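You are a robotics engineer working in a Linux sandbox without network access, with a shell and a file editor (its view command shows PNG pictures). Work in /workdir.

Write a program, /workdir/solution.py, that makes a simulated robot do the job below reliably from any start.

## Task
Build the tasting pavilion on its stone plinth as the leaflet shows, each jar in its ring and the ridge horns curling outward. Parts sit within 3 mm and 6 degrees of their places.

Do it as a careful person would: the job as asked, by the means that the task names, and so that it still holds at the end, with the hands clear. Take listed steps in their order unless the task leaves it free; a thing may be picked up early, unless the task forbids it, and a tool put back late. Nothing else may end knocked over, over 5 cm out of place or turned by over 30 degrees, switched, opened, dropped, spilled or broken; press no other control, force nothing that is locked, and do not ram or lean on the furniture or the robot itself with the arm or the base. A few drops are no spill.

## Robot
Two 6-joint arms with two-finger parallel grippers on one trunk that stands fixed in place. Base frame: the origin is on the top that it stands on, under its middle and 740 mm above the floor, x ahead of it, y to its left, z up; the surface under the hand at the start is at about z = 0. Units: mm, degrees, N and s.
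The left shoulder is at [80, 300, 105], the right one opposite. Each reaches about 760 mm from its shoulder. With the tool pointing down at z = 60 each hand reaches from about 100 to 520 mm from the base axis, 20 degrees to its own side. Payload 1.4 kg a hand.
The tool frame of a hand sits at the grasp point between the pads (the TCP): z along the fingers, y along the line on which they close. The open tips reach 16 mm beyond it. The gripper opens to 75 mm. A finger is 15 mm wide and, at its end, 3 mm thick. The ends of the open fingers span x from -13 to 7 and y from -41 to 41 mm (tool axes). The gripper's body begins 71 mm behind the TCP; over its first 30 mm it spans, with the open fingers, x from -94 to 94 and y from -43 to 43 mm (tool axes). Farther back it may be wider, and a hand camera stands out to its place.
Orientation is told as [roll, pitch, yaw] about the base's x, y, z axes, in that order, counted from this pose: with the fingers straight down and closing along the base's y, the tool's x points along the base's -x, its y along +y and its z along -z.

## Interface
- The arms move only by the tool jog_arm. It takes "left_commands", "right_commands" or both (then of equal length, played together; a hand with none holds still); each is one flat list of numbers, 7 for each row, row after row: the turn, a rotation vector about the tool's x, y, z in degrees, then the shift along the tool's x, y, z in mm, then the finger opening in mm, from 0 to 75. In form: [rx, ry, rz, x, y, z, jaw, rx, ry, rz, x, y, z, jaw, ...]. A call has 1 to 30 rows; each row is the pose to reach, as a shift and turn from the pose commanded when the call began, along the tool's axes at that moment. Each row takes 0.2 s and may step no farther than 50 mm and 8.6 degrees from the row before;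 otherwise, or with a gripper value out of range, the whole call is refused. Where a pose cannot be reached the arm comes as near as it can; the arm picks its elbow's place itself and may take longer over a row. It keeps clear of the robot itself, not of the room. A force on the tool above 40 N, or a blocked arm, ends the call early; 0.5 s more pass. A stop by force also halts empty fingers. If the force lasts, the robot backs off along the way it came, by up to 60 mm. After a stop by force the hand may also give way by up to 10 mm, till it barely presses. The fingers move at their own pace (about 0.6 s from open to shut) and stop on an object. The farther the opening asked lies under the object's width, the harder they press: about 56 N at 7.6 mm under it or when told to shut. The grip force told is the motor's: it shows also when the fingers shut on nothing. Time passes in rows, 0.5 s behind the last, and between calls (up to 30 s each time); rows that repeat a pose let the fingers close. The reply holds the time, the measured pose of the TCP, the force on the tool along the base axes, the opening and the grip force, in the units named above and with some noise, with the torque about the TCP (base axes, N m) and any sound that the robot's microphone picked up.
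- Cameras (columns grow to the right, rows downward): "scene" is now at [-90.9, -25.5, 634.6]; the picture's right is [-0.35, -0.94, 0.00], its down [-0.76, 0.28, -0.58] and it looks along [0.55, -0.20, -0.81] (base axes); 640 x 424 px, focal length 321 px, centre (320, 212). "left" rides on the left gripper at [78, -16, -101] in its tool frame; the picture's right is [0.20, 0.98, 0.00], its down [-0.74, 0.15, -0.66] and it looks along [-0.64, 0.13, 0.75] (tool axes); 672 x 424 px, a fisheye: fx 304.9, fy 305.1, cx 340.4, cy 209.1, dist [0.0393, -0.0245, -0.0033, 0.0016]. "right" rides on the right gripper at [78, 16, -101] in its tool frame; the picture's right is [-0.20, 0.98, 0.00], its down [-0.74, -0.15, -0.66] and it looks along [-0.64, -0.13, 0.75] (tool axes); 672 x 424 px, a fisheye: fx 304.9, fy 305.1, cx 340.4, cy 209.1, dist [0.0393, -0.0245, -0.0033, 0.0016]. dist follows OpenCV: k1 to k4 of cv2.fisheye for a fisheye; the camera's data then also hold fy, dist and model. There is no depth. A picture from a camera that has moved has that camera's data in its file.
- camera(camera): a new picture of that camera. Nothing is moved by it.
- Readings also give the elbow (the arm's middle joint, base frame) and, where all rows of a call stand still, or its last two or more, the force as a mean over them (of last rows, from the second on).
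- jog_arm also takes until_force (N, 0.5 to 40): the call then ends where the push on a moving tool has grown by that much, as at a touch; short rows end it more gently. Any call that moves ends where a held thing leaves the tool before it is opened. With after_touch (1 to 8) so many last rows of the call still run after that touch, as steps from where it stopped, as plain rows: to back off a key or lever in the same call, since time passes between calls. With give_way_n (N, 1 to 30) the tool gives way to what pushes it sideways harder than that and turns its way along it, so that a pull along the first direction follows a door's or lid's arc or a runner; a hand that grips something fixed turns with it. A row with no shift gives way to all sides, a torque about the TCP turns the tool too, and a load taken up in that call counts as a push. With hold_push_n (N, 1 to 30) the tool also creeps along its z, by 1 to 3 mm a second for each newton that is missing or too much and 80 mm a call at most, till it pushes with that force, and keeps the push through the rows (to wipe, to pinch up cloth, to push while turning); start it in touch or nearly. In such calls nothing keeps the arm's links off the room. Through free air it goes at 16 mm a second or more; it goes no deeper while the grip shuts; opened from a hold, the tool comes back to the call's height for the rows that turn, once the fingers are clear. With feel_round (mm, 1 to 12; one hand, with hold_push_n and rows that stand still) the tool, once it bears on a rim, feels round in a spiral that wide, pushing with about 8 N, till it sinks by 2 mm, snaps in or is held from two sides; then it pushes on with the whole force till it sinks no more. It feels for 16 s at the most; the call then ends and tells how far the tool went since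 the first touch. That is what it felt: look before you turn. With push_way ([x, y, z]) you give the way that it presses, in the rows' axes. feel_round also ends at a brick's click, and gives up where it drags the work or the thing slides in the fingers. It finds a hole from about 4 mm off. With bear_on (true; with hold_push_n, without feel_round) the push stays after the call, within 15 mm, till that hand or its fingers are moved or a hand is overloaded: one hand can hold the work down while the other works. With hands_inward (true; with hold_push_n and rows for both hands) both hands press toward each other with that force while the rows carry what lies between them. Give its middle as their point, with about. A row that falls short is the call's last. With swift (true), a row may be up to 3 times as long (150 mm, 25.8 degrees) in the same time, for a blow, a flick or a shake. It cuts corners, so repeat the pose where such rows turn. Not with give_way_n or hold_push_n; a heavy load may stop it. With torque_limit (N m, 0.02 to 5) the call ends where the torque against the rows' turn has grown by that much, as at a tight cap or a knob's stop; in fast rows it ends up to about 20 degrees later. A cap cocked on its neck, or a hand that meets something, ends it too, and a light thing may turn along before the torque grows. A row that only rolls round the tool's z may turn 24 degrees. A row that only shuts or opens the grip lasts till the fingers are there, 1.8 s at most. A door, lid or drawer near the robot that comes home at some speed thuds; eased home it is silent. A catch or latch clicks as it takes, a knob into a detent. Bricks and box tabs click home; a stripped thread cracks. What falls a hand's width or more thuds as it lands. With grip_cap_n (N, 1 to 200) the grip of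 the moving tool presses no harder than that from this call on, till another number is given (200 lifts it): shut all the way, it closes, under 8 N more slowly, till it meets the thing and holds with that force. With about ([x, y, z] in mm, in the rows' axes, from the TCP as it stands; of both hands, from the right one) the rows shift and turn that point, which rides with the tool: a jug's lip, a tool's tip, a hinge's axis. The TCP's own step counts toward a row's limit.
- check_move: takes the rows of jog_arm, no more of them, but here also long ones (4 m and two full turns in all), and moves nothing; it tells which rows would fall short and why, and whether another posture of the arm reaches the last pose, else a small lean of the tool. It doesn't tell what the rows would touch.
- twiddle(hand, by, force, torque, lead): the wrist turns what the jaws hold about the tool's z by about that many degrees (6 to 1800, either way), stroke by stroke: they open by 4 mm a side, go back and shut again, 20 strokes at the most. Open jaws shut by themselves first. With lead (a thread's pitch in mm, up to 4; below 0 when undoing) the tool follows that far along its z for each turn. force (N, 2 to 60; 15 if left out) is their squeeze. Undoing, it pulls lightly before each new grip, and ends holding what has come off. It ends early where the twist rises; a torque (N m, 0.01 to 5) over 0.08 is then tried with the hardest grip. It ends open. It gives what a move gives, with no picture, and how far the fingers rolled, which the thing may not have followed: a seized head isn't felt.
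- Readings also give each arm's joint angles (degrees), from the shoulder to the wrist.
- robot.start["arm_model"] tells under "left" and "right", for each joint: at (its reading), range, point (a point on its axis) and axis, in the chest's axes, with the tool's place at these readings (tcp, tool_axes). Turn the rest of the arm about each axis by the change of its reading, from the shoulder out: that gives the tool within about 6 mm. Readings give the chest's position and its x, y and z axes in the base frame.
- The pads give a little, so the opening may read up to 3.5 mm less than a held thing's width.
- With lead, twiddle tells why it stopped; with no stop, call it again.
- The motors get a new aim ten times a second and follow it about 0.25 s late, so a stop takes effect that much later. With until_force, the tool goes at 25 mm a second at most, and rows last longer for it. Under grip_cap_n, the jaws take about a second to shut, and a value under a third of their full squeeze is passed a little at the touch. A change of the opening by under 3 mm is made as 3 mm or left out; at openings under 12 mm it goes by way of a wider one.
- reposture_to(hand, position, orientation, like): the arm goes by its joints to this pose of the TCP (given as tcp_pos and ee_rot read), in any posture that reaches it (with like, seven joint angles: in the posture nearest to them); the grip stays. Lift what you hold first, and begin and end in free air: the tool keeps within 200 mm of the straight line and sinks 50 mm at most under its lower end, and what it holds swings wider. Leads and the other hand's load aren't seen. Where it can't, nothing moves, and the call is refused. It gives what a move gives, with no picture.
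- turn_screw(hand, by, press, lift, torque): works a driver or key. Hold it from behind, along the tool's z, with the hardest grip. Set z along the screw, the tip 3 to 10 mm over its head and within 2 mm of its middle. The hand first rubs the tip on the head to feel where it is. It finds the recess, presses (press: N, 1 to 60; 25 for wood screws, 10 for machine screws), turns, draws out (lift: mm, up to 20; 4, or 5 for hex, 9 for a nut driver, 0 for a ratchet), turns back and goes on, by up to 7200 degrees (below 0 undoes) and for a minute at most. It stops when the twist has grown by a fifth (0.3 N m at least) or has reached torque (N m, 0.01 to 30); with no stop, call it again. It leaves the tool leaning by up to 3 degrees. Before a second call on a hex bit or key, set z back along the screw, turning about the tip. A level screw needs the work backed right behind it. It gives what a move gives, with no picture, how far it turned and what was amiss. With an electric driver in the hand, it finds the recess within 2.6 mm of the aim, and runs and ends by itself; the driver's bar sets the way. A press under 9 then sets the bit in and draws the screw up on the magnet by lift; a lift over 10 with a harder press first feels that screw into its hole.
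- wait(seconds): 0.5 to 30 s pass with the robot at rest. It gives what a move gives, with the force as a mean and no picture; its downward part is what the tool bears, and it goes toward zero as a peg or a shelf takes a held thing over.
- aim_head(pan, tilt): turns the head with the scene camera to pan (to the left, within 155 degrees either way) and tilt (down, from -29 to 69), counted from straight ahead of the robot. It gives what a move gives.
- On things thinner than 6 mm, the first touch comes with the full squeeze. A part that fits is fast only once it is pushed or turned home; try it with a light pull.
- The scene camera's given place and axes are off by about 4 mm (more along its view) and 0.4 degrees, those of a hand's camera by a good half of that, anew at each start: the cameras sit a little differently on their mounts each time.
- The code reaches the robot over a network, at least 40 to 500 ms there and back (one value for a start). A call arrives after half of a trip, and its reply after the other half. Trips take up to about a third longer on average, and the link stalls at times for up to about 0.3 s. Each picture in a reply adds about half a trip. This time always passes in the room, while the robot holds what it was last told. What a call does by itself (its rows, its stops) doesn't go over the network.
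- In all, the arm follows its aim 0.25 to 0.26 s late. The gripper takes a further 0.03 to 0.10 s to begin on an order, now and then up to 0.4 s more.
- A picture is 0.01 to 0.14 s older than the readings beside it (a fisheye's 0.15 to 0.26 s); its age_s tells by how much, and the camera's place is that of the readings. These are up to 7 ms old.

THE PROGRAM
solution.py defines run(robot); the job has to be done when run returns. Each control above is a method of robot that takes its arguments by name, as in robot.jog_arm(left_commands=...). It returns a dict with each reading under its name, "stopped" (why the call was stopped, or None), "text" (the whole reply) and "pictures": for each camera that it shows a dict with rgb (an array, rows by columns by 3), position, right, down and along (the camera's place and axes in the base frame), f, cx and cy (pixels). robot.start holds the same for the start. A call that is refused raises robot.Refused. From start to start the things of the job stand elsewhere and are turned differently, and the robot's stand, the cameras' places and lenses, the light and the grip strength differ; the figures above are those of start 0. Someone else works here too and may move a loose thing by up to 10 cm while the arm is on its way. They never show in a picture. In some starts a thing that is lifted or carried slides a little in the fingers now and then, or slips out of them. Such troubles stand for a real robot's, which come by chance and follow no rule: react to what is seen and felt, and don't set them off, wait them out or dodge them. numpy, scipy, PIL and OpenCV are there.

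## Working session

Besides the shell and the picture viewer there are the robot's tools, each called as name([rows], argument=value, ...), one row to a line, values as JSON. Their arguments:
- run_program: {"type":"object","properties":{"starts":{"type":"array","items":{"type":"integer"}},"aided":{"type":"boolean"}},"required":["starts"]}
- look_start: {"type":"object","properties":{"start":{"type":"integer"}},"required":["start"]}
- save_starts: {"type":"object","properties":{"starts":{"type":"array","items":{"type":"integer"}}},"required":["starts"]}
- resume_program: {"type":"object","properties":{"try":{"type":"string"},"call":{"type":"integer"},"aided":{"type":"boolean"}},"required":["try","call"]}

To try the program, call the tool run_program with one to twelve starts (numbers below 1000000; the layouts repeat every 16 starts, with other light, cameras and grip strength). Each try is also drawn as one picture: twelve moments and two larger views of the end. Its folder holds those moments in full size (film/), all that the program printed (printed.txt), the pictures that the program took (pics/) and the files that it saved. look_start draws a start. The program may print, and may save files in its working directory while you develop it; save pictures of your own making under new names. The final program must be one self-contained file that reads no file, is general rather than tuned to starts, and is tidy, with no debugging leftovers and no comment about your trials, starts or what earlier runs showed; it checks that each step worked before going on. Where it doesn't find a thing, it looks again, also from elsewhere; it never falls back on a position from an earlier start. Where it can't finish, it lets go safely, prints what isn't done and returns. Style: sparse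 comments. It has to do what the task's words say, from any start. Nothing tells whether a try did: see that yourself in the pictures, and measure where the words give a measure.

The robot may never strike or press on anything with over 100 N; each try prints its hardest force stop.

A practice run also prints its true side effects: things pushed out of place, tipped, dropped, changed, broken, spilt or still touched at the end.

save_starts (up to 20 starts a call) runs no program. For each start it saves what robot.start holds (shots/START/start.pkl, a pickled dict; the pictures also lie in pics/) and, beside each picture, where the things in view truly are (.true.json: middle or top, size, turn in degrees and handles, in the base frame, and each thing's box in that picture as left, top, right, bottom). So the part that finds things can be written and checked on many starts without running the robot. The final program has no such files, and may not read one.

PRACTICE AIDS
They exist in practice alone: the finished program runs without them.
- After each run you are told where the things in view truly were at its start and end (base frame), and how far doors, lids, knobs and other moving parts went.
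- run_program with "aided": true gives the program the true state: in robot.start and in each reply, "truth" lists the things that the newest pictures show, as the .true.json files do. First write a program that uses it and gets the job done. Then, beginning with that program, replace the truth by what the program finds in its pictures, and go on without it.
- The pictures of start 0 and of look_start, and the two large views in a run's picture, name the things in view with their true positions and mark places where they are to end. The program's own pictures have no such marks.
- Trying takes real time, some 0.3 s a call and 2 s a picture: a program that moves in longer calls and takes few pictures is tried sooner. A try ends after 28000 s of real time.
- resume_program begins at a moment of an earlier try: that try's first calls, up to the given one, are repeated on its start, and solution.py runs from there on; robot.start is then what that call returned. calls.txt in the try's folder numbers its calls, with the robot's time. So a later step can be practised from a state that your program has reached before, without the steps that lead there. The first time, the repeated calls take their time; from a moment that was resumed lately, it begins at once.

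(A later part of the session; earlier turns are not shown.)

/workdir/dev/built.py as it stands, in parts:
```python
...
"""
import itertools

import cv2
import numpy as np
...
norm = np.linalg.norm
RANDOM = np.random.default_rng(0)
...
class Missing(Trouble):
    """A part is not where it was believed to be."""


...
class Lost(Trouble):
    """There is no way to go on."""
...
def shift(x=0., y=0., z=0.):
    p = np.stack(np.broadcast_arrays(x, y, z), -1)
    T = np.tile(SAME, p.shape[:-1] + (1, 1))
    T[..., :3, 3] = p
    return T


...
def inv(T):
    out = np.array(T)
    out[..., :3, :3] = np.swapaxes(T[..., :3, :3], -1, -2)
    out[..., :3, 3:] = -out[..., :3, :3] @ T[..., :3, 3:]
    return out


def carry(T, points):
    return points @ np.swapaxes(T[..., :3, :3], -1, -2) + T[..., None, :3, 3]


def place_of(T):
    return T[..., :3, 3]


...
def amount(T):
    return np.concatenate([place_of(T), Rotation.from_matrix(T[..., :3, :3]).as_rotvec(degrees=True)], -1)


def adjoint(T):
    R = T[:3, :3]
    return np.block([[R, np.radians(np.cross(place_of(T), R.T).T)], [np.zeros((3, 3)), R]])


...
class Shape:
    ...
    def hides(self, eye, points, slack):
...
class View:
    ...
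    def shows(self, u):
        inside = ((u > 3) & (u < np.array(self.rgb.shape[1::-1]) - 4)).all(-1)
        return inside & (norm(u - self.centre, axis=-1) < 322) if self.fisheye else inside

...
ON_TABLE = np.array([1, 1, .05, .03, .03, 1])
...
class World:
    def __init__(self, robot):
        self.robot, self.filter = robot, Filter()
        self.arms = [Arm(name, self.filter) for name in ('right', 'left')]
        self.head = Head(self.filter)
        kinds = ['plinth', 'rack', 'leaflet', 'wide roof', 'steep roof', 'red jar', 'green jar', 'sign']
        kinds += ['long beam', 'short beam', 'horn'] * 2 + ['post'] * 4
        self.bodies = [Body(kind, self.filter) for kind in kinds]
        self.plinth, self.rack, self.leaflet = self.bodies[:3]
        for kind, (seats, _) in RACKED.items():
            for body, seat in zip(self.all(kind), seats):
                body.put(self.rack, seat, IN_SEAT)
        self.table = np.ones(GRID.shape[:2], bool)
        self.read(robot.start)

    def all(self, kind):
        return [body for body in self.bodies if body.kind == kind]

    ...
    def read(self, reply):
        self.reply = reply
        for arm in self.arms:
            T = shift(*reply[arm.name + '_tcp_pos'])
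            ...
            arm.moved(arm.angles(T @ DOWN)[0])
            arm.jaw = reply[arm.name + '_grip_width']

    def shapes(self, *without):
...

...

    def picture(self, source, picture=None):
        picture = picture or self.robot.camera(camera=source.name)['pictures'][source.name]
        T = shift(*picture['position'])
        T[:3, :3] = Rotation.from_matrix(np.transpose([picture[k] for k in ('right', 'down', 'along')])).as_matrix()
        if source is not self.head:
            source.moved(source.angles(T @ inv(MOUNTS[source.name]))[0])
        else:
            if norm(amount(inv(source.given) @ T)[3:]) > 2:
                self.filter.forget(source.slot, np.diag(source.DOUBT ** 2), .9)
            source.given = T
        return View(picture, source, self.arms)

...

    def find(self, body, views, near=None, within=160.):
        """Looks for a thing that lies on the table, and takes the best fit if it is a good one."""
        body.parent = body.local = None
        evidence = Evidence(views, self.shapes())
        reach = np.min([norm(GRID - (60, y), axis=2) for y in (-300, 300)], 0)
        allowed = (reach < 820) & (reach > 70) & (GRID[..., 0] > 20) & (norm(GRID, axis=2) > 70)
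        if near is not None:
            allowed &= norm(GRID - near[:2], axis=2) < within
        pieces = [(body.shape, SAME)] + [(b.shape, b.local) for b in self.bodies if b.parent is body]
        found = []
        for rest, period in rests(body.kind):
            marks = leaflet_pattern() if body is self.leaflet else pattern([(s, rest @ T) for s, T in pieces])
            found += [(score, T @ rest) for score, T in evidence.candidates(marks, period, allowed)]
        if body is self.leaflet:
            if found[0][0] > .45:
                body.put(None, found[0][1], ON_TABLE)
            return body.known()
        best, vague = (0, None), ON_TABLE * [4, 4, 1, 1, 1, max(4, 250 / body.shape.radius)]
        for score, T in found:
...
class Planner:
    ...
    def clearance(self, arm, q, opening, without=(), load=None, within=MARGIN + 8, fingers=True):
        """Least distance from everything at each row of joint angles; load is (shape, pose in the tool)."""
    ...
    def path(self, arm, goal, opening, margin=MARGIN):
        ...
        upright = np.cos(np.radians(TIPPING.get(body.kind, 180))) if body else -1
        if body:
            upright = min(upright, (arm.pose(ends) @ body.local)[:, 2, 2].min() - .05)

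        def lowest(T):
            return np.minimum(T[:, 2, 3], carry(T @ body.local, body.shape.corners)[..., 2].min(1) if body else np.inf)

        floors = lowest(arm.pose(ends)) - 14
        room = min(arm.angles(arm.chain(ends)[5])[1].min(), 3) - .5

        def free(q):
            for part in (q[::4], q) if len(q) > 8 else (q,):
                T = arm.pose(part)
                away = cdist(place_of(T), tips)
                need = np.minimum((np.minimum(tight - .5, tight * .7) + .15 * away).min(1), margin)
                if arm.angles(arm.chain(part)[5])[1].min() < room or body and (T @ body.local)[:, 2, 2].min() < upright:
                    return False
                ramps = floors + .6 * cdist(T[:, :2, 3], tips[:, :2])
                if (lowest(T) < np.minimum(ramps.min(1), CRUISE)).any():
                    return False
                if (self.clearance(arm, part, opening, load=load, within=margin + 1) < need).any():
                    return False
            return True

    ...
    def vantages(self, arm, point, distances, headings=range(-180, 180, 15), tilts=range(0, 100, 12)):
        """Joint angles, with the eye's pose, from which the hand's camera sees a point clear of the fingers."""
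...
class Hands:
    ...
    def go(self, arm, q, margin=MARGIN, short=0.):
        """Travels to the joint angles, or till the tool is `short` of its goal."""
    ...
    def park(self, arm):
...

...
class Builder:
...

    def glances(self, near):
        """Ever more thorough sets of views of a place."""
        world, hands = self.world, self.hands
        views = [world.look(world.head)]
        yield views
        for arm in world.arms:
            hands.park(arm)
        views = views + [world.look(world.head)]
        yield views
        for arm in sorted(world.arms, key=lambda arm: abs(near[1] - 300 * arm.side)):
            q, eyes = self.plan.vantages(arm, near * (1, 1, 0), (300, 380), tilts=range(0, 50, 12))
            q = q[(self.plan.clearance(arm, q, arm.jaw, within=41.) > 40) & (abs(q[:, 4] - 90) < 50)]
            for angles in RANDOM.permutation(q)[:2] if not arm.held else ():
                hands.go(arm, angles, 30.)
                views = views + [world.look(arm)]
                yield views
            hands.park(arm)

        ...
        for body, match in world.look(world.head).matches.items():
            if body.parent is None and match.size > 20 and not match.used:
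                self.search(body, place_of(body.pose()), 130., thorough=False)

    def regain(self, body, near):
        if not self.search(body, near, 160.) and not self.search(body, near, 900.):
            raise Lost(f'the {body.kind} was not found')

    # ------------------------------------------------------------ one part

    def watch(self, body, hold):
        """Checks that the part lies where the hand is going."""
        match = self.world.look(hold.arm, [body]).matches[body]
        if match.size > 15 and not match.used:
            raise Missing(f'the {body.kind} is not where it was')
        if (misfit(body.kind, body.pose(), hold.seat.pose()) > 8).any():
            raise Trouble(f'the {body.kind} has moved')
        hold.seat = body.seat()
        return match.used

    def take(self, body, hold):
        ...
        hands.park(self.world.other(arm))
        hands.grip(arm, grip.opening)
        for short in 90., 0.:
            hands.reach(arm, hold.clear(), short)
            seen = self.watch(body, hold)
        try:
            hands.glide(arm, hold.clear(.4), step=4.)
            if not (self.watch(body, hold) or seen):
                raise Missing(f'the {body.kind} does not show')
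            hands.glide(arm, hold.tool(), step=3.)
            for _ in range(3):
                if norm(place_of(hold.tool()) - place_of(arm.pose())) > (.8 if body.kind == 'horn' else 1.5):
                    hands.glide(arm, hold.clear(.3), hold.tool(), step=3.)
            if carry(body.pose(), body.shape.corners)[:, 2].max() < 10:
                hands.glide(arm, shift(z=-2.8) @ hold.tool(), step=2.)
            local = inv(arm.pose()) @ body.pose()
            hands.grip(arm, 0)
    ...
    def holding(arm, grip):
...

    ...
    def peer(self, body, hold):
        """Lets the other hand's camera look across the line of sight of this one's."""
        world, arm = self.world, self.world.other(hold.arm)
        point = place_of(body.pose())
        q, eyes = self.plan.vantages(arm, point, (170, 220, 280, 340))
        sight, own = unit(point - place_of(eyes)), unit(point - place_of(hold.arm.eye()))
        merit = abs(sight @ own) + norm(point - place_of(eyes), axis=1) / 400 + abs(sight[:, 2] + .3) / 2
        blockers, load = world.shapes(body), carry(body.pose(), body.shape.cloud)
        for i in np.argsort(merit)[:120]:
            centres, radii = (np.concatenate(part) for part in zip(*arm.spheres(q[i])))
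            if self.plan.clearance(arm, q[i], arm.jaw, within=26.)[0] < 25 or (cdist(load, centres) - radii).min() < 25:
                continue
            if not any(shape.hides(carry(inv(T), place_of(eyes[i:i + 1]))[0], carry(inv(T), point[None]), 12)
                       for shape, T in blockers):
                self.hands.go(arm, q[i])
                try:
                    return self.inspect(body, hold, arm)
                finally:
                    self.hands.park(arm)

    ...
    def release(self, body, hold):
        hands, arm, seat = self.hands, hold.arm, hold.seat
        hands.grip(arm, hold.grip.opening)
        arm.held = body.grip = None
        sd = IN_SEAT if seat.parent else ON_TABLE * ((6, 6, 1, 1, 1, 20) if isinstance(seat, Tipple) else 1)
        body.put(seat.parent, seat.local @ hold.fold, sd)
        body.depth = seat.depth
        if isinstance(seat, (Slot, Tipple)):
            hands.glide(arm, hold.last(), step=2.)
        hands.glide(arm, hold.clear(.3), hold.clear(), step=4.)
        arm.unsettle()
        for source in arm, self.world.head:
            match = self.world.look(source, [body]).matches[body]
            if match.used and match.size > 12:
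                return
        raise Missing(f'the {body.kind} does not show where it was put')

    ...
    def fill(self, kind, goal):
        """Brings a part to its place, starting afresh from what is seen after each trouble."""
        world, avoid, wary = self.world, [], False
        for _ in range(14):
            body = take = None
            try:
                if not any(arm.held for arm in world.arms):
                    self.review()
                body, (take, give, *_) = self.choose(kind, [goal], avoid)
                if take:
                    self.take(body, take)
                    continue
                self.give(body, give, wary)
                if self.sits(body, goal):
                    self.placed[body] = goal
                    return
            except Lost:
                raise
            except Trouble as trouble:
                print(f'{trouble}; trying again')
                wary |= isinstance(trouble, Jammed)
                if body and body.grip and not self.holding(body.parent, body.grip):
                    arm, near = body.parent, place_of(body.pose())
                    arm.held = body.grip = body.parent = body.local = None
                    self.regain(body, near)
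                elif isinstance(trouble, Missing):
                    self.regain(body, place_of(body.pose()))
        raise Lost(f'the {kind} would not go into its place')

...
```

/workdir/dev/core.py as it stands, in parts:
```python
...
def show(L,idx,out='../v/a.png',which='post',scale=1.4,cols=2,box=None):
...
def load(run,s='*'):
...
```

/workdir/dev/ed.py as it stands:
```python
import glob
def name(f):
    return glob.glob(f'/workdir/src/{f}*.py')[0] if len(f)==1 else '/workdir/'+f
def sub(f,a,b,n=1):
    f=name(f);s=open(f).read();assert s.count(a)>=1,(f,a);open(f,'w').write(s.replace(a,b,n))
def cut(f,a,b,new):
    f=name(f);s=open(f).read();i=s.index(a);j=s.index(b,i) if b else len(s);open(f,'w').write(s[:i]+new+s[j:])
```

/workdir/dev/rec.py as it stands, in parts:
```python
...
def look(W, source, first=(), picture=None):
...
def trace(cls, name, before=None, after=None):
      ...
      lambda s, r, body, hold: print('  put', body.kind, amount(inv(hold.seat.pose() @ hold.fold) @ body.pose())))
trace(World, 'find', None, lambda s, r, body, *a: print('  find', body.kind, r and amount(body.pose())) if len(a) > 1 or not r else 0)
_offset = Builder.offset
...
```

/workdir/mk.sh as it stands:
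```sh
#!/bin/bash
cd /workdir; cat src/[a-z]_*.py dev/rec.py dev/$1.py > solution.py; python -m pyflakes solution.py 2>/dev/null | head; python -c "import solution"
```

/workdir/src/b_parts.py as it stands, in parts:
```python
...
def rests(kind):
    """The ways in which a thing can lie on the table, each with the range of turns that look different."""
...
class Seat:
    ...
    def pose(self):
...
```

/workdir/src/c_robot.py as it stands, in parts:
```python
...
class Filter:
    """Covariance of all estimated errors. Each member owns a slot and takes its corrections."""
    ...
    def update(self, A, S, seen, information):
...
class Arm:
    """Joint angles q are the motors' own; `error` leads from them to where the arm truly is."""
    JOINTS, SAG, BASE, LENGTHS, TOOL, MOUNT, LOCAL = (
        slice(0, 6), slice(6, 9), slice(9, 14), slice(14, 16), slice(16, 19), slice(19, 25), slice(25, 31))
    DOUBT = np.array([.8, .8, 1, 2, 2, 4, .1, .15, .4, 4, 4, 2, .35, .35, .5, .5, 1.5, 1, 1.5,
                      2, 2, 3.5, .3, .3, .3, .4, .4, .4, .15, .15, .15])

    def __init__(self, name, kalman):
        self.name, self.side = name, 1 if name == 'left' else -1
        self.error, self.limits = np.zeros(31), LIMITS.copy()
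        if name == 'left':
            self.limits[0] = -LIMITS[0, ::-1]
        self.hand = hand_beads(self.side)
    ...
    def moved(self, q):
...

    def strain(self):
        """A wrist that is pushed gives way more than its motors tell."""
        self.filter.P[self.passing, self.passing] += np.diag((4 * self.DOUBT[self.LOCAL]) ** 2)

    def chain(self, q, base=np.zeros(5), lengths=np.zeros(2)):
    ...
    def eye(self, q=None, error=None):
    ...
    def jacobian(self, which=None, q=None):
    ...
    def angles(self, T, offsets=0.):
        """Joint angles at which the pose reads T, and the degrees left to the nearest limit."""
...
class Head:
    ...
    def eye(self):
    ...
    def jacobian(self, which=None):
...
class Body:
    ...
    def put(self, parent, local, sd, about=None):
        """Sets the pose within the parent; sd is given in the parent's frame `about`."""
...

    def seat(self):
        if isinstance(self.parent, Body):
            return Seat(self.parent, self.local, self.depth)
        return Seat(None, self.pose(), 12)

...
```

run_program(starts=[0,1,2])

```text
start 0: the program ran to its end; ended at 58 s after 20 calls; force stops 0; side effects: none; picture: runs/013_start0/film.png
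truly, at the start (base frame, mm): teak post middle [294.0, 128.0, 79.0], turned -90.0 degrees; teak post middle [295.0, 68.0, 79.0], turned -90.0 degrees; teak post middle [295.0, 8.0, 79.0], turned -90.0 degrees; teak post middle [295.0, -52.0, 79.0], turned -90.0 degrees; jam tasting jar middle [503.0, -306.0, 32.0], turned 1.0 degrees; choco tasting jar middle [581.0, -364.0, 32.0], turned -53.0 degrees; long beam middle [403.0, 8.0, 6.0], turned -90.0 degrees; long beam middle [149.0, 156.0, 6.0], turned 92.0 degrees; short beam middle [479.0, 34.0, 6.0], turned 86.0 degrees; short beam middle [400.0, -119.0, 6.0], turned 5.0 degrees; wide roof middle [297.0, -621.0, 31.0], turned 168.0 degrees; steep roof middle [562.0, -542.0, 37.0], turned 64.0 degrees; ridge horn middle [245.0, -13.0, 27.0], turned -90.0 degrees; ridge horn middle [245.0, -68.0, 27.0], turned -90.0 degrees; tasting sign middle [242.0, 98.0, 35.0], turned -90.0 degrees; stone plinth middle [307.0, -300.0, 21.0], turned -90.0 degrees
truly, at the end (base frame, mm): teak post middle [294.0, 128.0, 79.0], turned -90.0 degrees; teak post middle [295.0, 68.0, 79.0], turned -90.0 degrees; teak post middle [295.0, 8.0, 79.0], turned -90.0 degrees; teak post middle [295.0, -52.0, 79.0], turned -90.0 degrees; jam tasting jar middle [503.0, -306.0, 32.0], turned 1.0 degrees; choco tasting jar middle [581.0, -364.0, 32.0], turned -53.0 degrees; long beam middle [403.0, 8.0, 6.0], turned -90.0 degrees; long beam middle [149.0, 156.0, 6.0], turned 92.0 degrees; short beam middle [479.0, 34.0, 6.0], turned 86.0 degrees; short beam middle [400.0, -119.0, 6.0], turned 5.0 degrees; wide roof middle [297.0, -621.0, 31.0], turned 168.0 degrees; steep roof middle [562.0, -542.0, 37.0], turned 64.0 degrees; ridge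 horn middle [245.0, -13.0, 27.0], turned -90.0 degrees; ridge horn middle [245.0, -68.0, 27.0], turned -90.0 degrees; tasting sign middle [242.0, 98.0, 35.0], turned -90.0 degrees; parts holder middle [270.0, 38.0, 15.0], turned -90.0 degrees
    look 5 n10 right plin(937,0.75,0.95,1.1)
    look 6 n12 right plin(912,0.74,0.93,1.8) red !(69,0.25,0.05,0.7) gree!(63,0.25,0.00,1.1)
    look 7 n14 right plin(901,0.71,0.92,1.0)
    look 8 n17 right plin(999,0.73,0.92,1.3) red !(94,0.24,0.11,2.5)
    look 9 n20 right rack(527,0.72,0.91,2.2)
Traceback (most recent call last):
  File "solution.py", line 1876, in run
    B.prepare()
    ~~~~~~~~~^^
  File "solution.py", line 1785, in prepare
    self.calibrate(right, [world.plinth] * 4 + [world.rack, world.all('wide roof')[0], world.plinth])
    ~~~~~~~~~~~~~~^^^^^^^^^^^^^^^^^^^^^^^^^^^^^^^^^^^^^^^^^^^^^^^^^^^^^^^^^^^^^^^^^^^^^^^^^^^^^^^^^^^
  File "solution.py", line 1533, in calibrate
    self.hands.go(arm, q[np.argmax(doubt) if k else np.argmin(abs(q[:, 4:] - (90, 0)).sum(1))], margin)
    ~~~~~~~~~~~~~^^^^^^^^^^^^^^^^^^^^^^^^^^^^^^^^^^^^^^^^^^^^^^^^^^^^^^^^^^^^^^^^^^^^^^^^^^^^^^^^^^^^^^
  File "solution.py", line 1445, in go
    path = self.plan.path(arm, q, max(arm.jaw, arm.opening), margin)
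  File "solution.py", line 1227, in path
    raise Trouble('no free path')
<run_path>.Trouble: no free path

start 1: the program ran to its end; ended at 48 s after 17 calls; force stops 0; side effects: none; picture: runs/013_start1/film.png
truly, at the start (base frame, mm): teak post middle [183.0, 133.0, 79.0], turned -67.0 degrees; teak post middle [207.0, 78.0, 79.0], turned -67.0 degrees; teak post middle [230.0, 22.0, 79.0], turned -67.0 degrees; teak post middle [253.0, -33.0, 79.0], turned -67.0 degrees; jam tasting jar middle [456.0, -680.0, 32.0], turned -173.0 degrees; choco tasting jar middle [662.0, -479.0, 32.0], turned -90.0 degrees; long beam middle [383.0, -9.0, 6.0], turned 75.0 degrees; long beam middle [511.0, -271.0, 6.0], turned -68.0 degrees; short beam middle [510.0, 73.0, 6.0], turned -68.0 degrees; short beam middle [416.0, 211.0, 6.0], turned -118.0 degrees; wide roof middle [193.0, -551.0, 31.0], turned -78.0 degrees; steep roof middle [444.0, -501.0, 37.0], turned -116.0 degrees; ridge horn middle [192.0, -16.0, 27.0], turned -67.0 degrees; ridge horn middle [213.0, -66.0, 27.0], turned -67.0 degrees; tasting sign middle [146.0, 85.0, 35.0], turned -67.0 degrees; stone plinth middle [307.0, -250.0, 21.0], turned -90.0 degrees
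truly, at the end (base frame, mm): teak post middle [183.0, 133.0, 79.0], turned -67.0 degrees; teak post middle [207.0, 78.0, 79.0], turned -67.0 degrees; teak post middle [230.0, 22.0, 79.0], turned -67.0 degrees; teak post middle [253.0, -33.0, 79.0], turned -67.0 degrees; jam tasting jar middle [456.0, -680.0, 32.0], turned -173.0 degrees; choco tasting jar middle [662.0, -479.0, 32.0], turned -90.0 degrees; long beam middle [383.0, -9.0, 6.0], turned 75.0 degrees; long beam middle [511.0, -271.0, 6.0], turned -68.0 degrees; short beam middle [510.0, 73.0, 6.0], turned -68.0 degrees; short beam middle [416.0, 211.0, 6.0], turned -118.0 degrees; wide roof middle [193.0, -551.0, 31.0], turned -78.0 degrees; steep roof middle [444.0, -501.0, 37.0], turned -116.0 degrees; ridge horn middle [192.0, -16.0, 27.0], turned -67.0 degrees; ridge horn middle [213.0, -66.0, 27.0], turned -67.0 degrees; tasting sign middle [146.0, 85.0, 35.0], turned -67.0 degrees; stone plinth middle [307.0, -250.0, 21.0], turned -90.0 degrees
    look 5 n10 right plin(918,0.71,0.94,1.0)
    look 6 n12 right plin(898,0.68,0.90,3.0)
    look 7 n15 right plin(967,0.71,0.93,1.5) gree!(45,0.30,0.35,2.7)
    look 8 n17 right plin(938,0.65,0.91,3.0)
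Traceback (most recent call last):
  File "solution.py", line 1876, in run
    B.prepare()
    ~~~~~~~~~^^
  File "solution.py", line 1785, in prepare
    self.calibrate(right, [world.plinth] * 4 + [world.rack, world.all('wide roof')[0], world.plinth])
    ~~~~~~~~~~~~~~^^^^^^^^^^^^^^^^^^^^^^^^^^^^^^^^^^^^^^^^^^^^^^^^^^^^^^^^^^^^^^^^^^^^^^^^^^^^^^^^^^^
  File "solution.py", line 1533, in calibrate
    self.hands.go(arm, q[np.argmax(doubt) if k else np.argmin(abs(q[:, 4:] - (90, 0)).sum(1))], margin)
    ~~~~~~~~~~~~~^^^^^^^^^^^^^^^^^^^^^^^^^^^^^^^^^^^^^^^^^^^^^^^^^^^^^^^^^^^^^^^^^^^^^^^^^^^^^^^^^^^^^^
  File "solution.py", line 1445, in go
    path = self.plan.path(arm, q, max(arm.jaw, arm.opening), margin)
  File "solution.py", line 1227, in path
    raise Trouble('no free path')
<run_path>.Trouble: no free path

start 2: the program ran to its end; ended at 48 s after 17 calls; force stops 0; side effects: none; picture: runs/013_start2/film.png
truly, at the start (base frame, mm): teak post middle [271.0, 175.0, 79.0], turned -89.0 degrees; teak post middle [272.0, 115.0, 79.0], turned -89.0 degrees; teak post middle [273.0, 55.0, 79.0], turned -89.0 degrees; teak post middle [274.0, -5.0, 79.0], turned -89.0 degrees; jam tasting jar middle [570.0, -485.0, 32.0], turned -7.0 degrees; choco tasting jar middle [471.0, -301.0, 32.0], turned -52.0 degrees; long beam middle [346.0, 78.0, 6.0], turned -73.0 degrees; long beam middle [416.0, 82.0, 6.0], turned -89.0 degrees; short beam middle [161.0, -87.0, 6.0], turned -82.0 degrees; short beam middle [358.0, 282.0, 6.0], turned 142.0 degrees; wide roof middle [389.0, -554.0, 31.0], turned 178.0 degrees; steep roof middle [620.0, -349.0, 37.0], turned -52.0 degrees; ridge horn middle [223.0, 34.0, 27.0], turned -89.0 degrees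; ridge horn middle [224.0, -21.0, 27.0], turned -89.0 degrees; tasting sign middle [219.0, 144.0, 35.0], turned -89.0 degrees; stone plinth middle [307.0, -200.0, 21.0], turned -90.0 degrees
truly, at the end (base frame, mm): teak post middle [271.0, 175.0, 79.0], turned -89.0 degrees; teak post middle [272.0, 115.0, 79.0], turned -89.0 degrees; teak post middle [273.0, 55.0, 79.0], turned -89.0 degrees; teak post middle [274.0, -5.0, 79.0], turned -89.0 degrees; jam tasting jar middle [570.0, -485.0, 32.0], turned -7.0 degrees; choco tasting jar middle [471.0, -301.0, 32.0], turned -52.0 degrees; long beam middle [346.0, 78.0, 6.0], turned -73.0 degrees; long beam middle [416.0, 82.0, 6.0], turned -89.0 degrees; short beam middle [161.0, -87.0, 6.0], turned -82.0 degrees; short beam middle [358.0, 282.0, 6.0], turned 142.0 degrees; wide roof middle [389.0, -554.0, 31.0], turned 178.0 degrees; steep roof middle [620.0, -349.0, 37.0], turned -52.0 degrees; ridge horn middle [223.0, 34.0, 27.0], turned -89.0 degrees; ridge horn middle [224.0, -21.0, 27.0], turned -89.0 degrees; tasting sign middle [219.0, 144.0, 35.0], turned -89.0 degrees; stone plinth middle [307.0, -200.0, 21.0], turned -90.0 degrees
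    look 5 n11 right plin(925,0.72,0.91,3.9)
    look 6 n13 right plin!(784,0.66,0.91,6.6) gree!(76,0.29,0.00,1.0)
    look 7 n15 right plin(1068,0.73,0.89,3.0)
    look 8 n17 right plin(824,0.70,0.90,3.4)
Traceback (most recent call last):
  File "solution.py", line 1876, in run
    B.prepare()
    ~~~~~~~~~^^
  File "solution.py", line 1785, in prepare
    self.calibrate(right, [world.plinth] * 4 + [world.rack, world.all('wide roof')[0], world.plinth])
    ~~~~~~~~~~~~~~^^^^^^^^^^^^^^^^^^^^^^^^^^^^^^^^^^^^^^^^^^^^^^^^^^^^^^^^^^^^^^^^^^^^^^^^^^^^^^^^^^^
  File "solution.py", line 1533, in calibrate
    self.hands.go(arm, q[np.argmax(doubt) if k else np.argmin(abs(q[:, 4:] - (90, 0)).sum(1))], margin)
    ~~~~~~~~~~~~~^^^^^^^^^^^^^^^^^^^^^^^^^^^^^^^^^^^^^^^^^^^^^^^^^^^^^^^^^^^^^^^^^^^^^^^^^^^^^^^^^^^^^^
  File "solution.py", line 1445, in go
    path = self.plan.path(arm, q, max(arm.jaw, arm.opening), margin)
  File "solution.py", line 1227, in path
    raise Trouble('no free path')
<run_path>.Trouble: no free path
```

```bash
cd /workdir/dev && python - <<'E'
from ed import *
sub('f',"        room = min(arm.angles(arm.chain(ends)[5])[1].min(), 3) - .5\n","        least = min(arm.angles(arm.chain(ends)[5])[1].min(), 3) - .5\n")
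sub('f',"[1].min() < room or body","[1].min() < least or body")
from core import *
L=load(13,2)
for i in range(4,9):
    s=L[i].get('post',L[i]['pre']);print(i,s['q'][0],s['err'][0][:25])
show(L,[5,6,7,8],scale=1)
E
```

```text
4 [-109.55    4.73   51.8    73.77   89.87    0.48] [ 0.    0.    0.    0.    0.   -0.    0.    0.    0.    0.    0.    0.    0.    0.    0.    0.    0.    0.    0.   -1.07 -0.4  -3.09 -0.09  0.3   0.18]
5 [ 29.03 -20.12 110.72  77.93  92.9   14.06] [-0.47  1.95 -0.05  1.52  0.36 -3.9   0.08 -0.01  0.03  7.57 -3.96  1.81 -0.05  0.48  0.01  0.15 -1.05  0.09  0.2  -1.14 -0.12 -3.08  0.06  0.33  0.17]
6 [ -28.85  -14.9   120.48   80.31   55.11 -104.06] [-0.38  0.41  0.36  3.29 -0.42 -3.77  0.02  0.06  0.16 18.57  0.31  1.5  -0.23 -0.31 -0.01  0.   -2.32 -1.59  3.29 -0.98 -0.67 -2.88 -0.18  0.26  0.19]
7 [ 17.41  -3.29 113.17  65.89  89.15  95.7 ] [-0.29  0.6   0.18  3.69 -0.39 -3.78 -0.06  0.02  0.43 21.94 -0.2  -0.6  -0.07 -0.42 -0.01  0.06 -0.69  0.12  3.19 -0.85 -0.65 -3.02 -0.2   0.22  0.22]
8 [ 79.05 -21.53 125.32  74.55 125.63  99.16] [ 0.02  0.58  0.76  3.31 -0.68 -3.34 -0.05  0.05  0.08 24.03 -2.66 -0.03 -0.38 -0.8   0.2   0.05 -0.39  0.03  1.86 -0.93 -0.54 -3.19 -0.17  0.26  0.21]
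```

View /workdir/v/a.png

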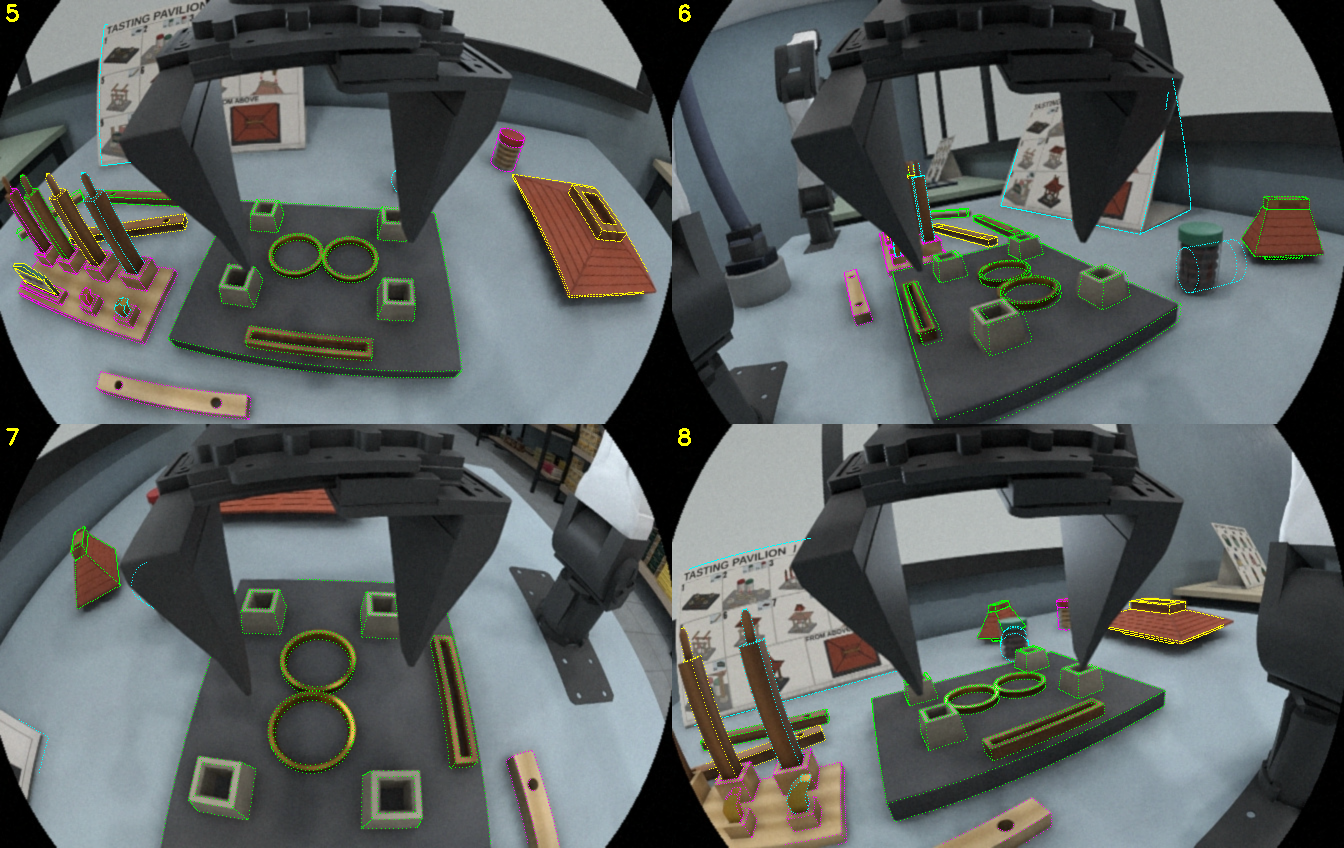

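```bash
cd /workdir/dev && python - <<'E'
from core import *
for run,st,idx in (13,2,(5,6,8)),(13,1,(5,8)),(13,0,(5,9)),(12,0,(5,17,160)):
    L=load(run,st)
    for i in idx:
      for w in ('pre','post')[i>5:]:
        s=L[i][w];print(st,i,w,'head',s['head'][1],'plinth',amount(s['bodies'][0][1])[[0,1,5]],'rack',amount(s['bodies'][1][1])[[0,1,5]],'base',s['err'][0][9:14],s['err'][1][9:14])
for st in range(16):
    d=pickle.load(open(f'../shots/{st}/start.pkl','rb'));p=d['pictures']['scene']
    print(st,d['chest position'],p['position'],p['f'],p['cx'],p['cy'],d['head pan, tilt'] if 'head pan, tilt' in d else '',np.array(d['arm_model']['right']['joints'][0]['point']) if 'joints' in d['arm_model']['right'] else list(d['arm_model']['right'])[:3])
E
```

```text
2 5 pre head [ 6.76 -0.81 12.89 -0.27 -0.11 -0.67] plinth [ 315.09 -201.06    0.85] rack [251.39  81.82   1.47] base [0. 0. 0. 0. 0.] [0. 0. 0. 0. 0.]
2 5 post head [ 7.37  0.79 11.74 -0.18 -0.18 -0.6 ] plinth [ 314.37 -201.03    0.7 ] rack [250.81  82.5    1.4 ] base [ 7.57 -3.96  1.81 -0.05  0.48] [0. 0. 0. 0. 0.]
2 6 post head [ 7.28  2.76 11.16 -0.08 -0.15 -0.58] plinth [ 313.36 -201.31    0.7 ] rack [249.96  82.4    1.37] base [18.57  0.31  1.5  -0.23 -0.31] [0. 0. 0. 0. 0.]
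2 8 post head [ 6.59  4.32 10.68  0.01 -0.13 -0.44] plinth [ 312.41 -200.98    0.52] rack [250.    82.99   1.26] base [24.03 -2.66 -0.03 -0.38 -0.8 ] [0. 0. 0. 0. 0.]
1 5 pre head [ 3.24 -1.16 -0.47  0.07 -0.08 -0.06] plinth [ 307.24 -247.76    0.21] rack [193.86  40.54  22.94] base [-0. -0. -0. -0. -0.] [0. 0. 0. 0. 0.]
1 5 post head [ 2.58 -2.9  -2.35 -0.05 -0.   -0.1 ] plinth [ 307.4  -248.34    0.29] rack [193.75  40.91  23.02] base [ 1.32  0.61  0.09 -0.06  0.08] [0. 0. 0. 0. 0.]
1 8 post head [ 3.89 -2.25 -3.09 -0.03 -0.06 -0.07] plinth [ 306.83 -248.71    0.33] rack [193.1   40.72  23.  ] base [ 7.95  1.39  0.61 -0.11 -0.66] [0. 0. 0. 0. 0.]
0 5 pre head [ 5.53  1.23 -0.56 -0.38 -0.01 -0.28] plinth [ 307.1  -304.41    0.14] rack [270.67  32.22  -0.26] base [ 0.  0.  0. -0.  0.] [-0. -0. -0.  0. -0.]
0 5 post head [ 5.67  0.92 -1.33 -0.41 -0.03 -0.23] plinth [ 306.99 -304.5     0.12] rack [268.62  32.8    0.17] base [ 1.36 -2.1  -0.15  0.03  0.07] [-0. -0. -0.  0. -0.]
0 9 post head [ 6.19  1.2  -1.91 -0.4  -0.07 -0.24] plinth [ 306.76 -304.63    0.1 ] rack [268.28  32.71   0.2 ] base [ 3.5  -2.1  -0.35 -0.21 -0.33] [-0. -0. -0.  0. -0.]
0 5 pre head [ 6.36 -0.79  4.61 -0.17 -0.48 -0.61] plinth [ 315.65 -301.42    0.63] rack [275.66  34.02   0.33] base [ 0.  0.  0. -0.  0.] [-0. -0. -0.  0. -0.]
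0 5 post head [ 7.45  1.55  2.81 -0.04 -0.55 -0.56] plinth [ 314.54 -301.57    0.53] rack [274.62  34.68   0.28] base [ 3.4  -1.21  0.45  0.04  0.22] [-0. -0. -0.  0. -0.]
0 17 post head [ 7.13  2.63  1.04 -0.08 -0.54 -0.32] plinth [ 311.94 -301.07    0.23] rack [272.91  35.98   0.3 ] base [ 9.5   0.88  0.42 -0.11 -0.34] [ 2.57 -2.89 -1.11  0.25 -0.75]
0 160 post head [ 6.81  2.78  1.26 -0.09 -0.59 -0.42] plinth [ 311.78 -300.07    0.48] rack [271.32  36.86   0.56] base [11.04  1.52 -2.39 -0.13 -0.55] [ 2.53 -3.09 -2.73  0.27 -0.94]
0 [0.0, -0.1, 105.0] [-90.9 -25.5 634.6] 321.3 320.0 212.0 [-20.3, 54.2] ['at', 'range', 'point']
1 [0.2, -0.1, 104.9] [-95.2 -25.7 630.1] 285.0 320.0 212.0 [-21.7, 57.8] ['at', 'range', 'point']
2 [0.1, 0.0, 105.0] [-92.8 -11.2 628.2] 325.5 320.0 212.0 [-9.4, 59.3] ['at', 'range', 'point']
3 [-0.0, -0.1, 105.1] [-100.7  -31.4  627.4] 291.0 320.0 212.0 [-27.9, 60.1] ['at', 'range', 'point']
4 [-0.0, 0.0, 104.9] [-91.9 -12.2 629.4] 314.4 320.0 212.0 [-10.1, 58.4] ['at', 'range', 'point']
5 [-0.1, 0.0, 105.1] [-98.9 -29.8 628.2] 289.9 320.0 212.0 [-25.9, 59.3] ['at', 'range', 'point']
6 [0.1, 0.1, 104.9] [-87.6 -10.1 634. ] 243.3 320.0 212.0 [-7.9, 54.7] ['at', 'range', 'point']
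7 [0.2, 0.0, 105.1] [-82.2 -22.8 645.2] 291.8 320.0 212.0 [-16.3, 46.3] ['at', 'range', 'point']
8 [0.2, -0.2, 104.9] [-90.8 -20.4 632.8] 290.6 320.0 212.0 [-16.5, 55.6] ['at', 'range', 'point']
9 [0.1, -0.1, 105.1] [-85.7 -23.6 640.4] 275.9 320.0 212.0 [-17.6, 49.8] ['at', 'range', 'point']
10 [-0.1, -0.0, 105.0] [-90.5 -21.3 633.4] 304.8 320.0 212.0 [-17.1, 55.1] ['at', 'range', 'point']
11 [0.1, 0.0, 105.1] [-103.3  -33.8  626.2] 317.7 320.0 212.0 [-30.8, 61.1] ['at', 'range', 'point']
12 [0.1, -0.1, 105.1] [-94.2 -20.8 629.3] 332.8 320.0 212.0 [-17.5, 58.5] ['at', 'range', 'point']
13 [0.1, 0.0, 105.0] [-96.7 -34.1 632.5] 273.1 320.0 212.0 [-28.3, 55.8] ['at', 'range', 'point']
14 [-0.0, -0.1, 105.2] [-96.9 -25.4 628.3] 241.0 320.0 212.0 [-21.9, 59.4] ['at', 'range', 'point']
15 [0.2, -0.2, 104.9] [-94.1 -22.4 629.9] 293.4 320.0 212.0 [-18.8, 58.0] ['at', 'range', 'point']
```

```bash
cd /workdir/dev && python - <<'E'
from core import *
for run,st,i,P in (13,2,8,(307,-200)),(13,1,8,(307,-250)),(13,0,9,(307,-300)),(12,0,17,(307,-300)),(12,0,160,(307,-300)):
    L=load(run,st);s=L[i]['post']
    G=shift(*P)@inv(s['bodies'][0][1])
    for k,name in enumerate(('right','left')[:1+(run==12)]):
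        a=Arm(name,Filter());a.error=s['err'][k];q=L[0]['pre']['q'][k]
        print(st,name,'home err',place_of(G@a.pose(q))-place_of(a.chain(q)[5]),'joints',a.error[:6],'sag',a.error[6:9],'base',a.error[9:14],'tool',a.error[16:19])
E
```

```text
2 right home err [-1.39 -2.68  2.23] joints [ 0.02  0.58  0.76  3.31 -0.68 -3.34] sag [-0.05  0.05  0.08] base [24.03 -2.66 -0.03 -0.38 -0.8 ] tool [-0.39  0.03  1.86]
1 right home err [-0.08 -2.1   0.43] joints [-0.11  0.16  0.26  0.83 -0.66 -2.84] sag [0.03 0.08 0.31] base [ 7.95  1.39  0.61 -0.11 -0.66] tool [ 0.28 -0.44  0.75]
0 right home err [-0.19 -0.25 -2.39] joints [-0.36 -0.02  0.28  0.4  -0.76 -3.98] sag [0.03 0.04 0.13] base [ 3.5  -2.1  -0.35 -0.21 -0.33] tool [-0.52 -0.22  1.05]
0 right home err [-0.4   0.02 -2.27] joints [-0.11 -0.44  0.11  0.24 -0.67 -3.88] sag [0.06 0.13 0.44] base [ 9.5   0.88  0.42 -0.11 -0.34] tool [-0.15 -0.11  1.16]
0 left home err [-0.18  1.82 -0.81] joints [ 0.37  0.48 -0.25  0.   -0.22  1.85] sag [0.02 0.03 0.61] base [ 2.57 -2.89 -1.11  0.25 -0.75] tool [-0.83  0.27  0.81]
0 right home err [-0.18 -1.22 -0.51] joints [-0.12 -0.26  0.71  0.56 -0.67 -3.99] sag [ 0.04 -0.    0.15] base [11.04  1.52 -2.39 -0.13 -0.55] tool [ 0.11  0.03 -1.11]
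0 left home err [1.33 0.42 0.33] joints [ 0.48  0.31  0.17  0.18 -0.16  1.74] sag [ 0.03 -0.03  0.39] base [ 2.53 -3.09 -2.73  0.27 -0.94] tool [-0.8   0.17 -0.62]
```

```bash
cd /workdir/dev && python - <<'E'
from ed import *
sub('c',".1, .15, .4, 4, 4, 2, .35, .35,",".1, .15, .4, 30, 30, 30, .35, .5,")
sub('c',"""    def strain(self):""","""    def anchor(self):
        \"\"\"Where the arm starts, the place of its tool is read about right.\"\"\"
        A = adjoint(inv(self.pose())) @ self.jacobian()
        self.filter.update(A, A @ self.filter.P @ A.T + 5 * np.eye(6), np.zeros(6), np.diag([99., 99, 99, 0, 0, 0]))

    def strain(self):""")
sub('e',"""        self.read(robot.start)
""","""        self.read(robot.start)
        for arm in self.arms:
            arm.anchor()
""")
sub('a','''    """A part is not where it was believed to be."""
''','''    """A thing is not where it was believed to be."""

    def __init__(self, body):
        super().__init__(f'the {body.kind} is not where it was')
        self.body = body
''')
sub('e',"def find(self, body, views, near=None, within=160.):","def find(self, body, views, near=None, within=160., fallen=False):")
sub('e',"for rest, period in rests(body.kind):","for rest, period in rests(body.kind)[:None if fallen else 1]:")
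cut('h','    def glances(self, near):','    # ------------------------------------------------------------ one part','''    def overlook(self, place):
        """A view of a place from above by a free hand, if one can get there."""
        world, hands = self.world, self.hands
        point = np.array([place[0], place[1], 10.])
        for arm in sorted(world.arms, key=lambda arm: abs(point[1] - 300 * arm.side) + RANDOM.normal(0, 100)):
            q, eyes = self.plan.vantages(arm, point, (230, 280, 330), tilts=range(0, 50, 12))
            for i in RANDOM.permutation(len(q))[:0 if arm.held else 80]:
                if self.plan.clearance(arm, q[i], arm.jaw, within=36.)[0] > 35 and world.shows(eyes[i], point):
                    with suppress(Trouble):
                        hands.go(arm, q[i], 25.)
                        return world.look(arm)

    def guesses(self, body, near):
        """Places at which to look for a thing, the likeliest first."""
        world = self.world
        for within in 170., 900.:
            for arm in world.arms:
                with suppress(Trouble):
                    self.hands.park(arm)
            if world.find(body, [world.look(world.head)], near, within, fallen=True):
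                place, body.local = place_of(body.pose()), None
                yield place
            yield near
        yield from sorted(itertools.product((170, 360, 550), range(-660, 340, 190), [0]), key=lambda p: norm(p - near))

    def regain(self, body, near, arm=None):
        """Finds a thing that was moved or has fallen."""
        world = self.world
        body.parent = body.local = None
        self.placed.pop(body, None)
        if arm and world.find(body, [world.look(arm)], near, 130., fallen=True):
            return
        for place in self.guesses(body, near):
            view = self.overlook(place)
            if view and world.find(body, [view], place, 200., fallen=True):
                return
        raise Lost(f'the {body.kind} was not found')

    def review(self):
        """Looks over the table for things that have been moved."""
        world = self.world
        view = world.look(world.head)
        for body, match in view.matches.items():
            if body.parent is None and match.size > 20 and not match.used and body.local[2, 2] > .9:
                was = body.local
                if not world.find(body, [view], place_of(was), 130.):
                    body.put(None, was, 3 * ON_TABLE)

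''')
sub('a',"import itertools\n","import itertools\nfrom contextlib import suppress\n")
sub('e',"""    def picture(self, source""","""    def shows(self, eye, point, *without):
        \"\"\"Whether no thing stands between an eye and a point.\"\"\"
        return not any(shape.hides(place_of(inv(T) @ eye), carry(inv(T), point[None]), 14) for shape, T in self.shapes(*without))

    def picture(self, source""")
sub('h',"""        blockers, load = world.shapes(body), carry(body.pose(), body.shape.cloud)
""","""        load = carry(body.pose(), body.shape.cloud)
""")
sub('h',"""            if not any(shape.hides(carry(inv(T), place_of(eyes[i:i + 1]))[0], carry(inv(T), point[None]), 12)
                       for shape, T in blockers):
""","""            if world.shows(eyes[i], point, body):
""")
sub('h',"""        match = self.world.look(hold.arm, [body]).matches[body]
        if match.size > 15 and not match.used:
            raise Missing(f'the {body.kind} is not where it was')
""","""        matches = self.world.look(hold.arm, [body, body.root()]).matches
        match = matches[body]
        if match.size > 15 and not match.used:
            raise Missing(body if matches[body.root()].used else body.root())
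""")
sub('h',"raise Missing(f'the {body.kind} does not show')","raise Missing(body)")
sub('h',"raise Missing(f'the {body.kind} does not show where it was put')","raise Missing(body)")
sub('c',"""    def seat(self):
""","""    def root(self):
        return self.parent.root() if isinstance(self.parent, Body) else self

    def seat(self):
""")
sub('h',"""            body = take = None
            try:""","""            body = take = give = None
            try:""")
sub('h',"""                if body and body.grip and not self.holding(body.parent, body.grip):
                    arm, near = body.parent, place_of(body.pose())
                    arm.held = body.grip = body.parent = body.local = None
                    self.regain(body, near)
                elif isinstance(trouble, Missing):
                    self.regain(body, place_of(body.pose()))
""","""                if body and body.grip and not self.holding(body.parent, body.grip):
                    arm, near = body.parent, place_of(body.pose())
                    arm.held = body.grip = None
                    self.regain(body, near)
                elif isinstance(trouble, Missing):
                    self.regain(trouble.body, place_of(trouble.body.pose()), (take or give).arm)
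""")
sub('dev/rec.py',"""trace(World, 'find', None, lambda s, r, body, *a: print('  find', body.kind, r and amount(body.pose())) if len(a) > 1 or not r else 0)""","""trace(World, 'find', None, lambda s, r, body, *a, **k: print('  find', body.kind, r and amount(body.pose())) if len(a) > 1 or not r else 0)""")
E
cd ..; ./mk.sh full
```

```text
(no output)
```

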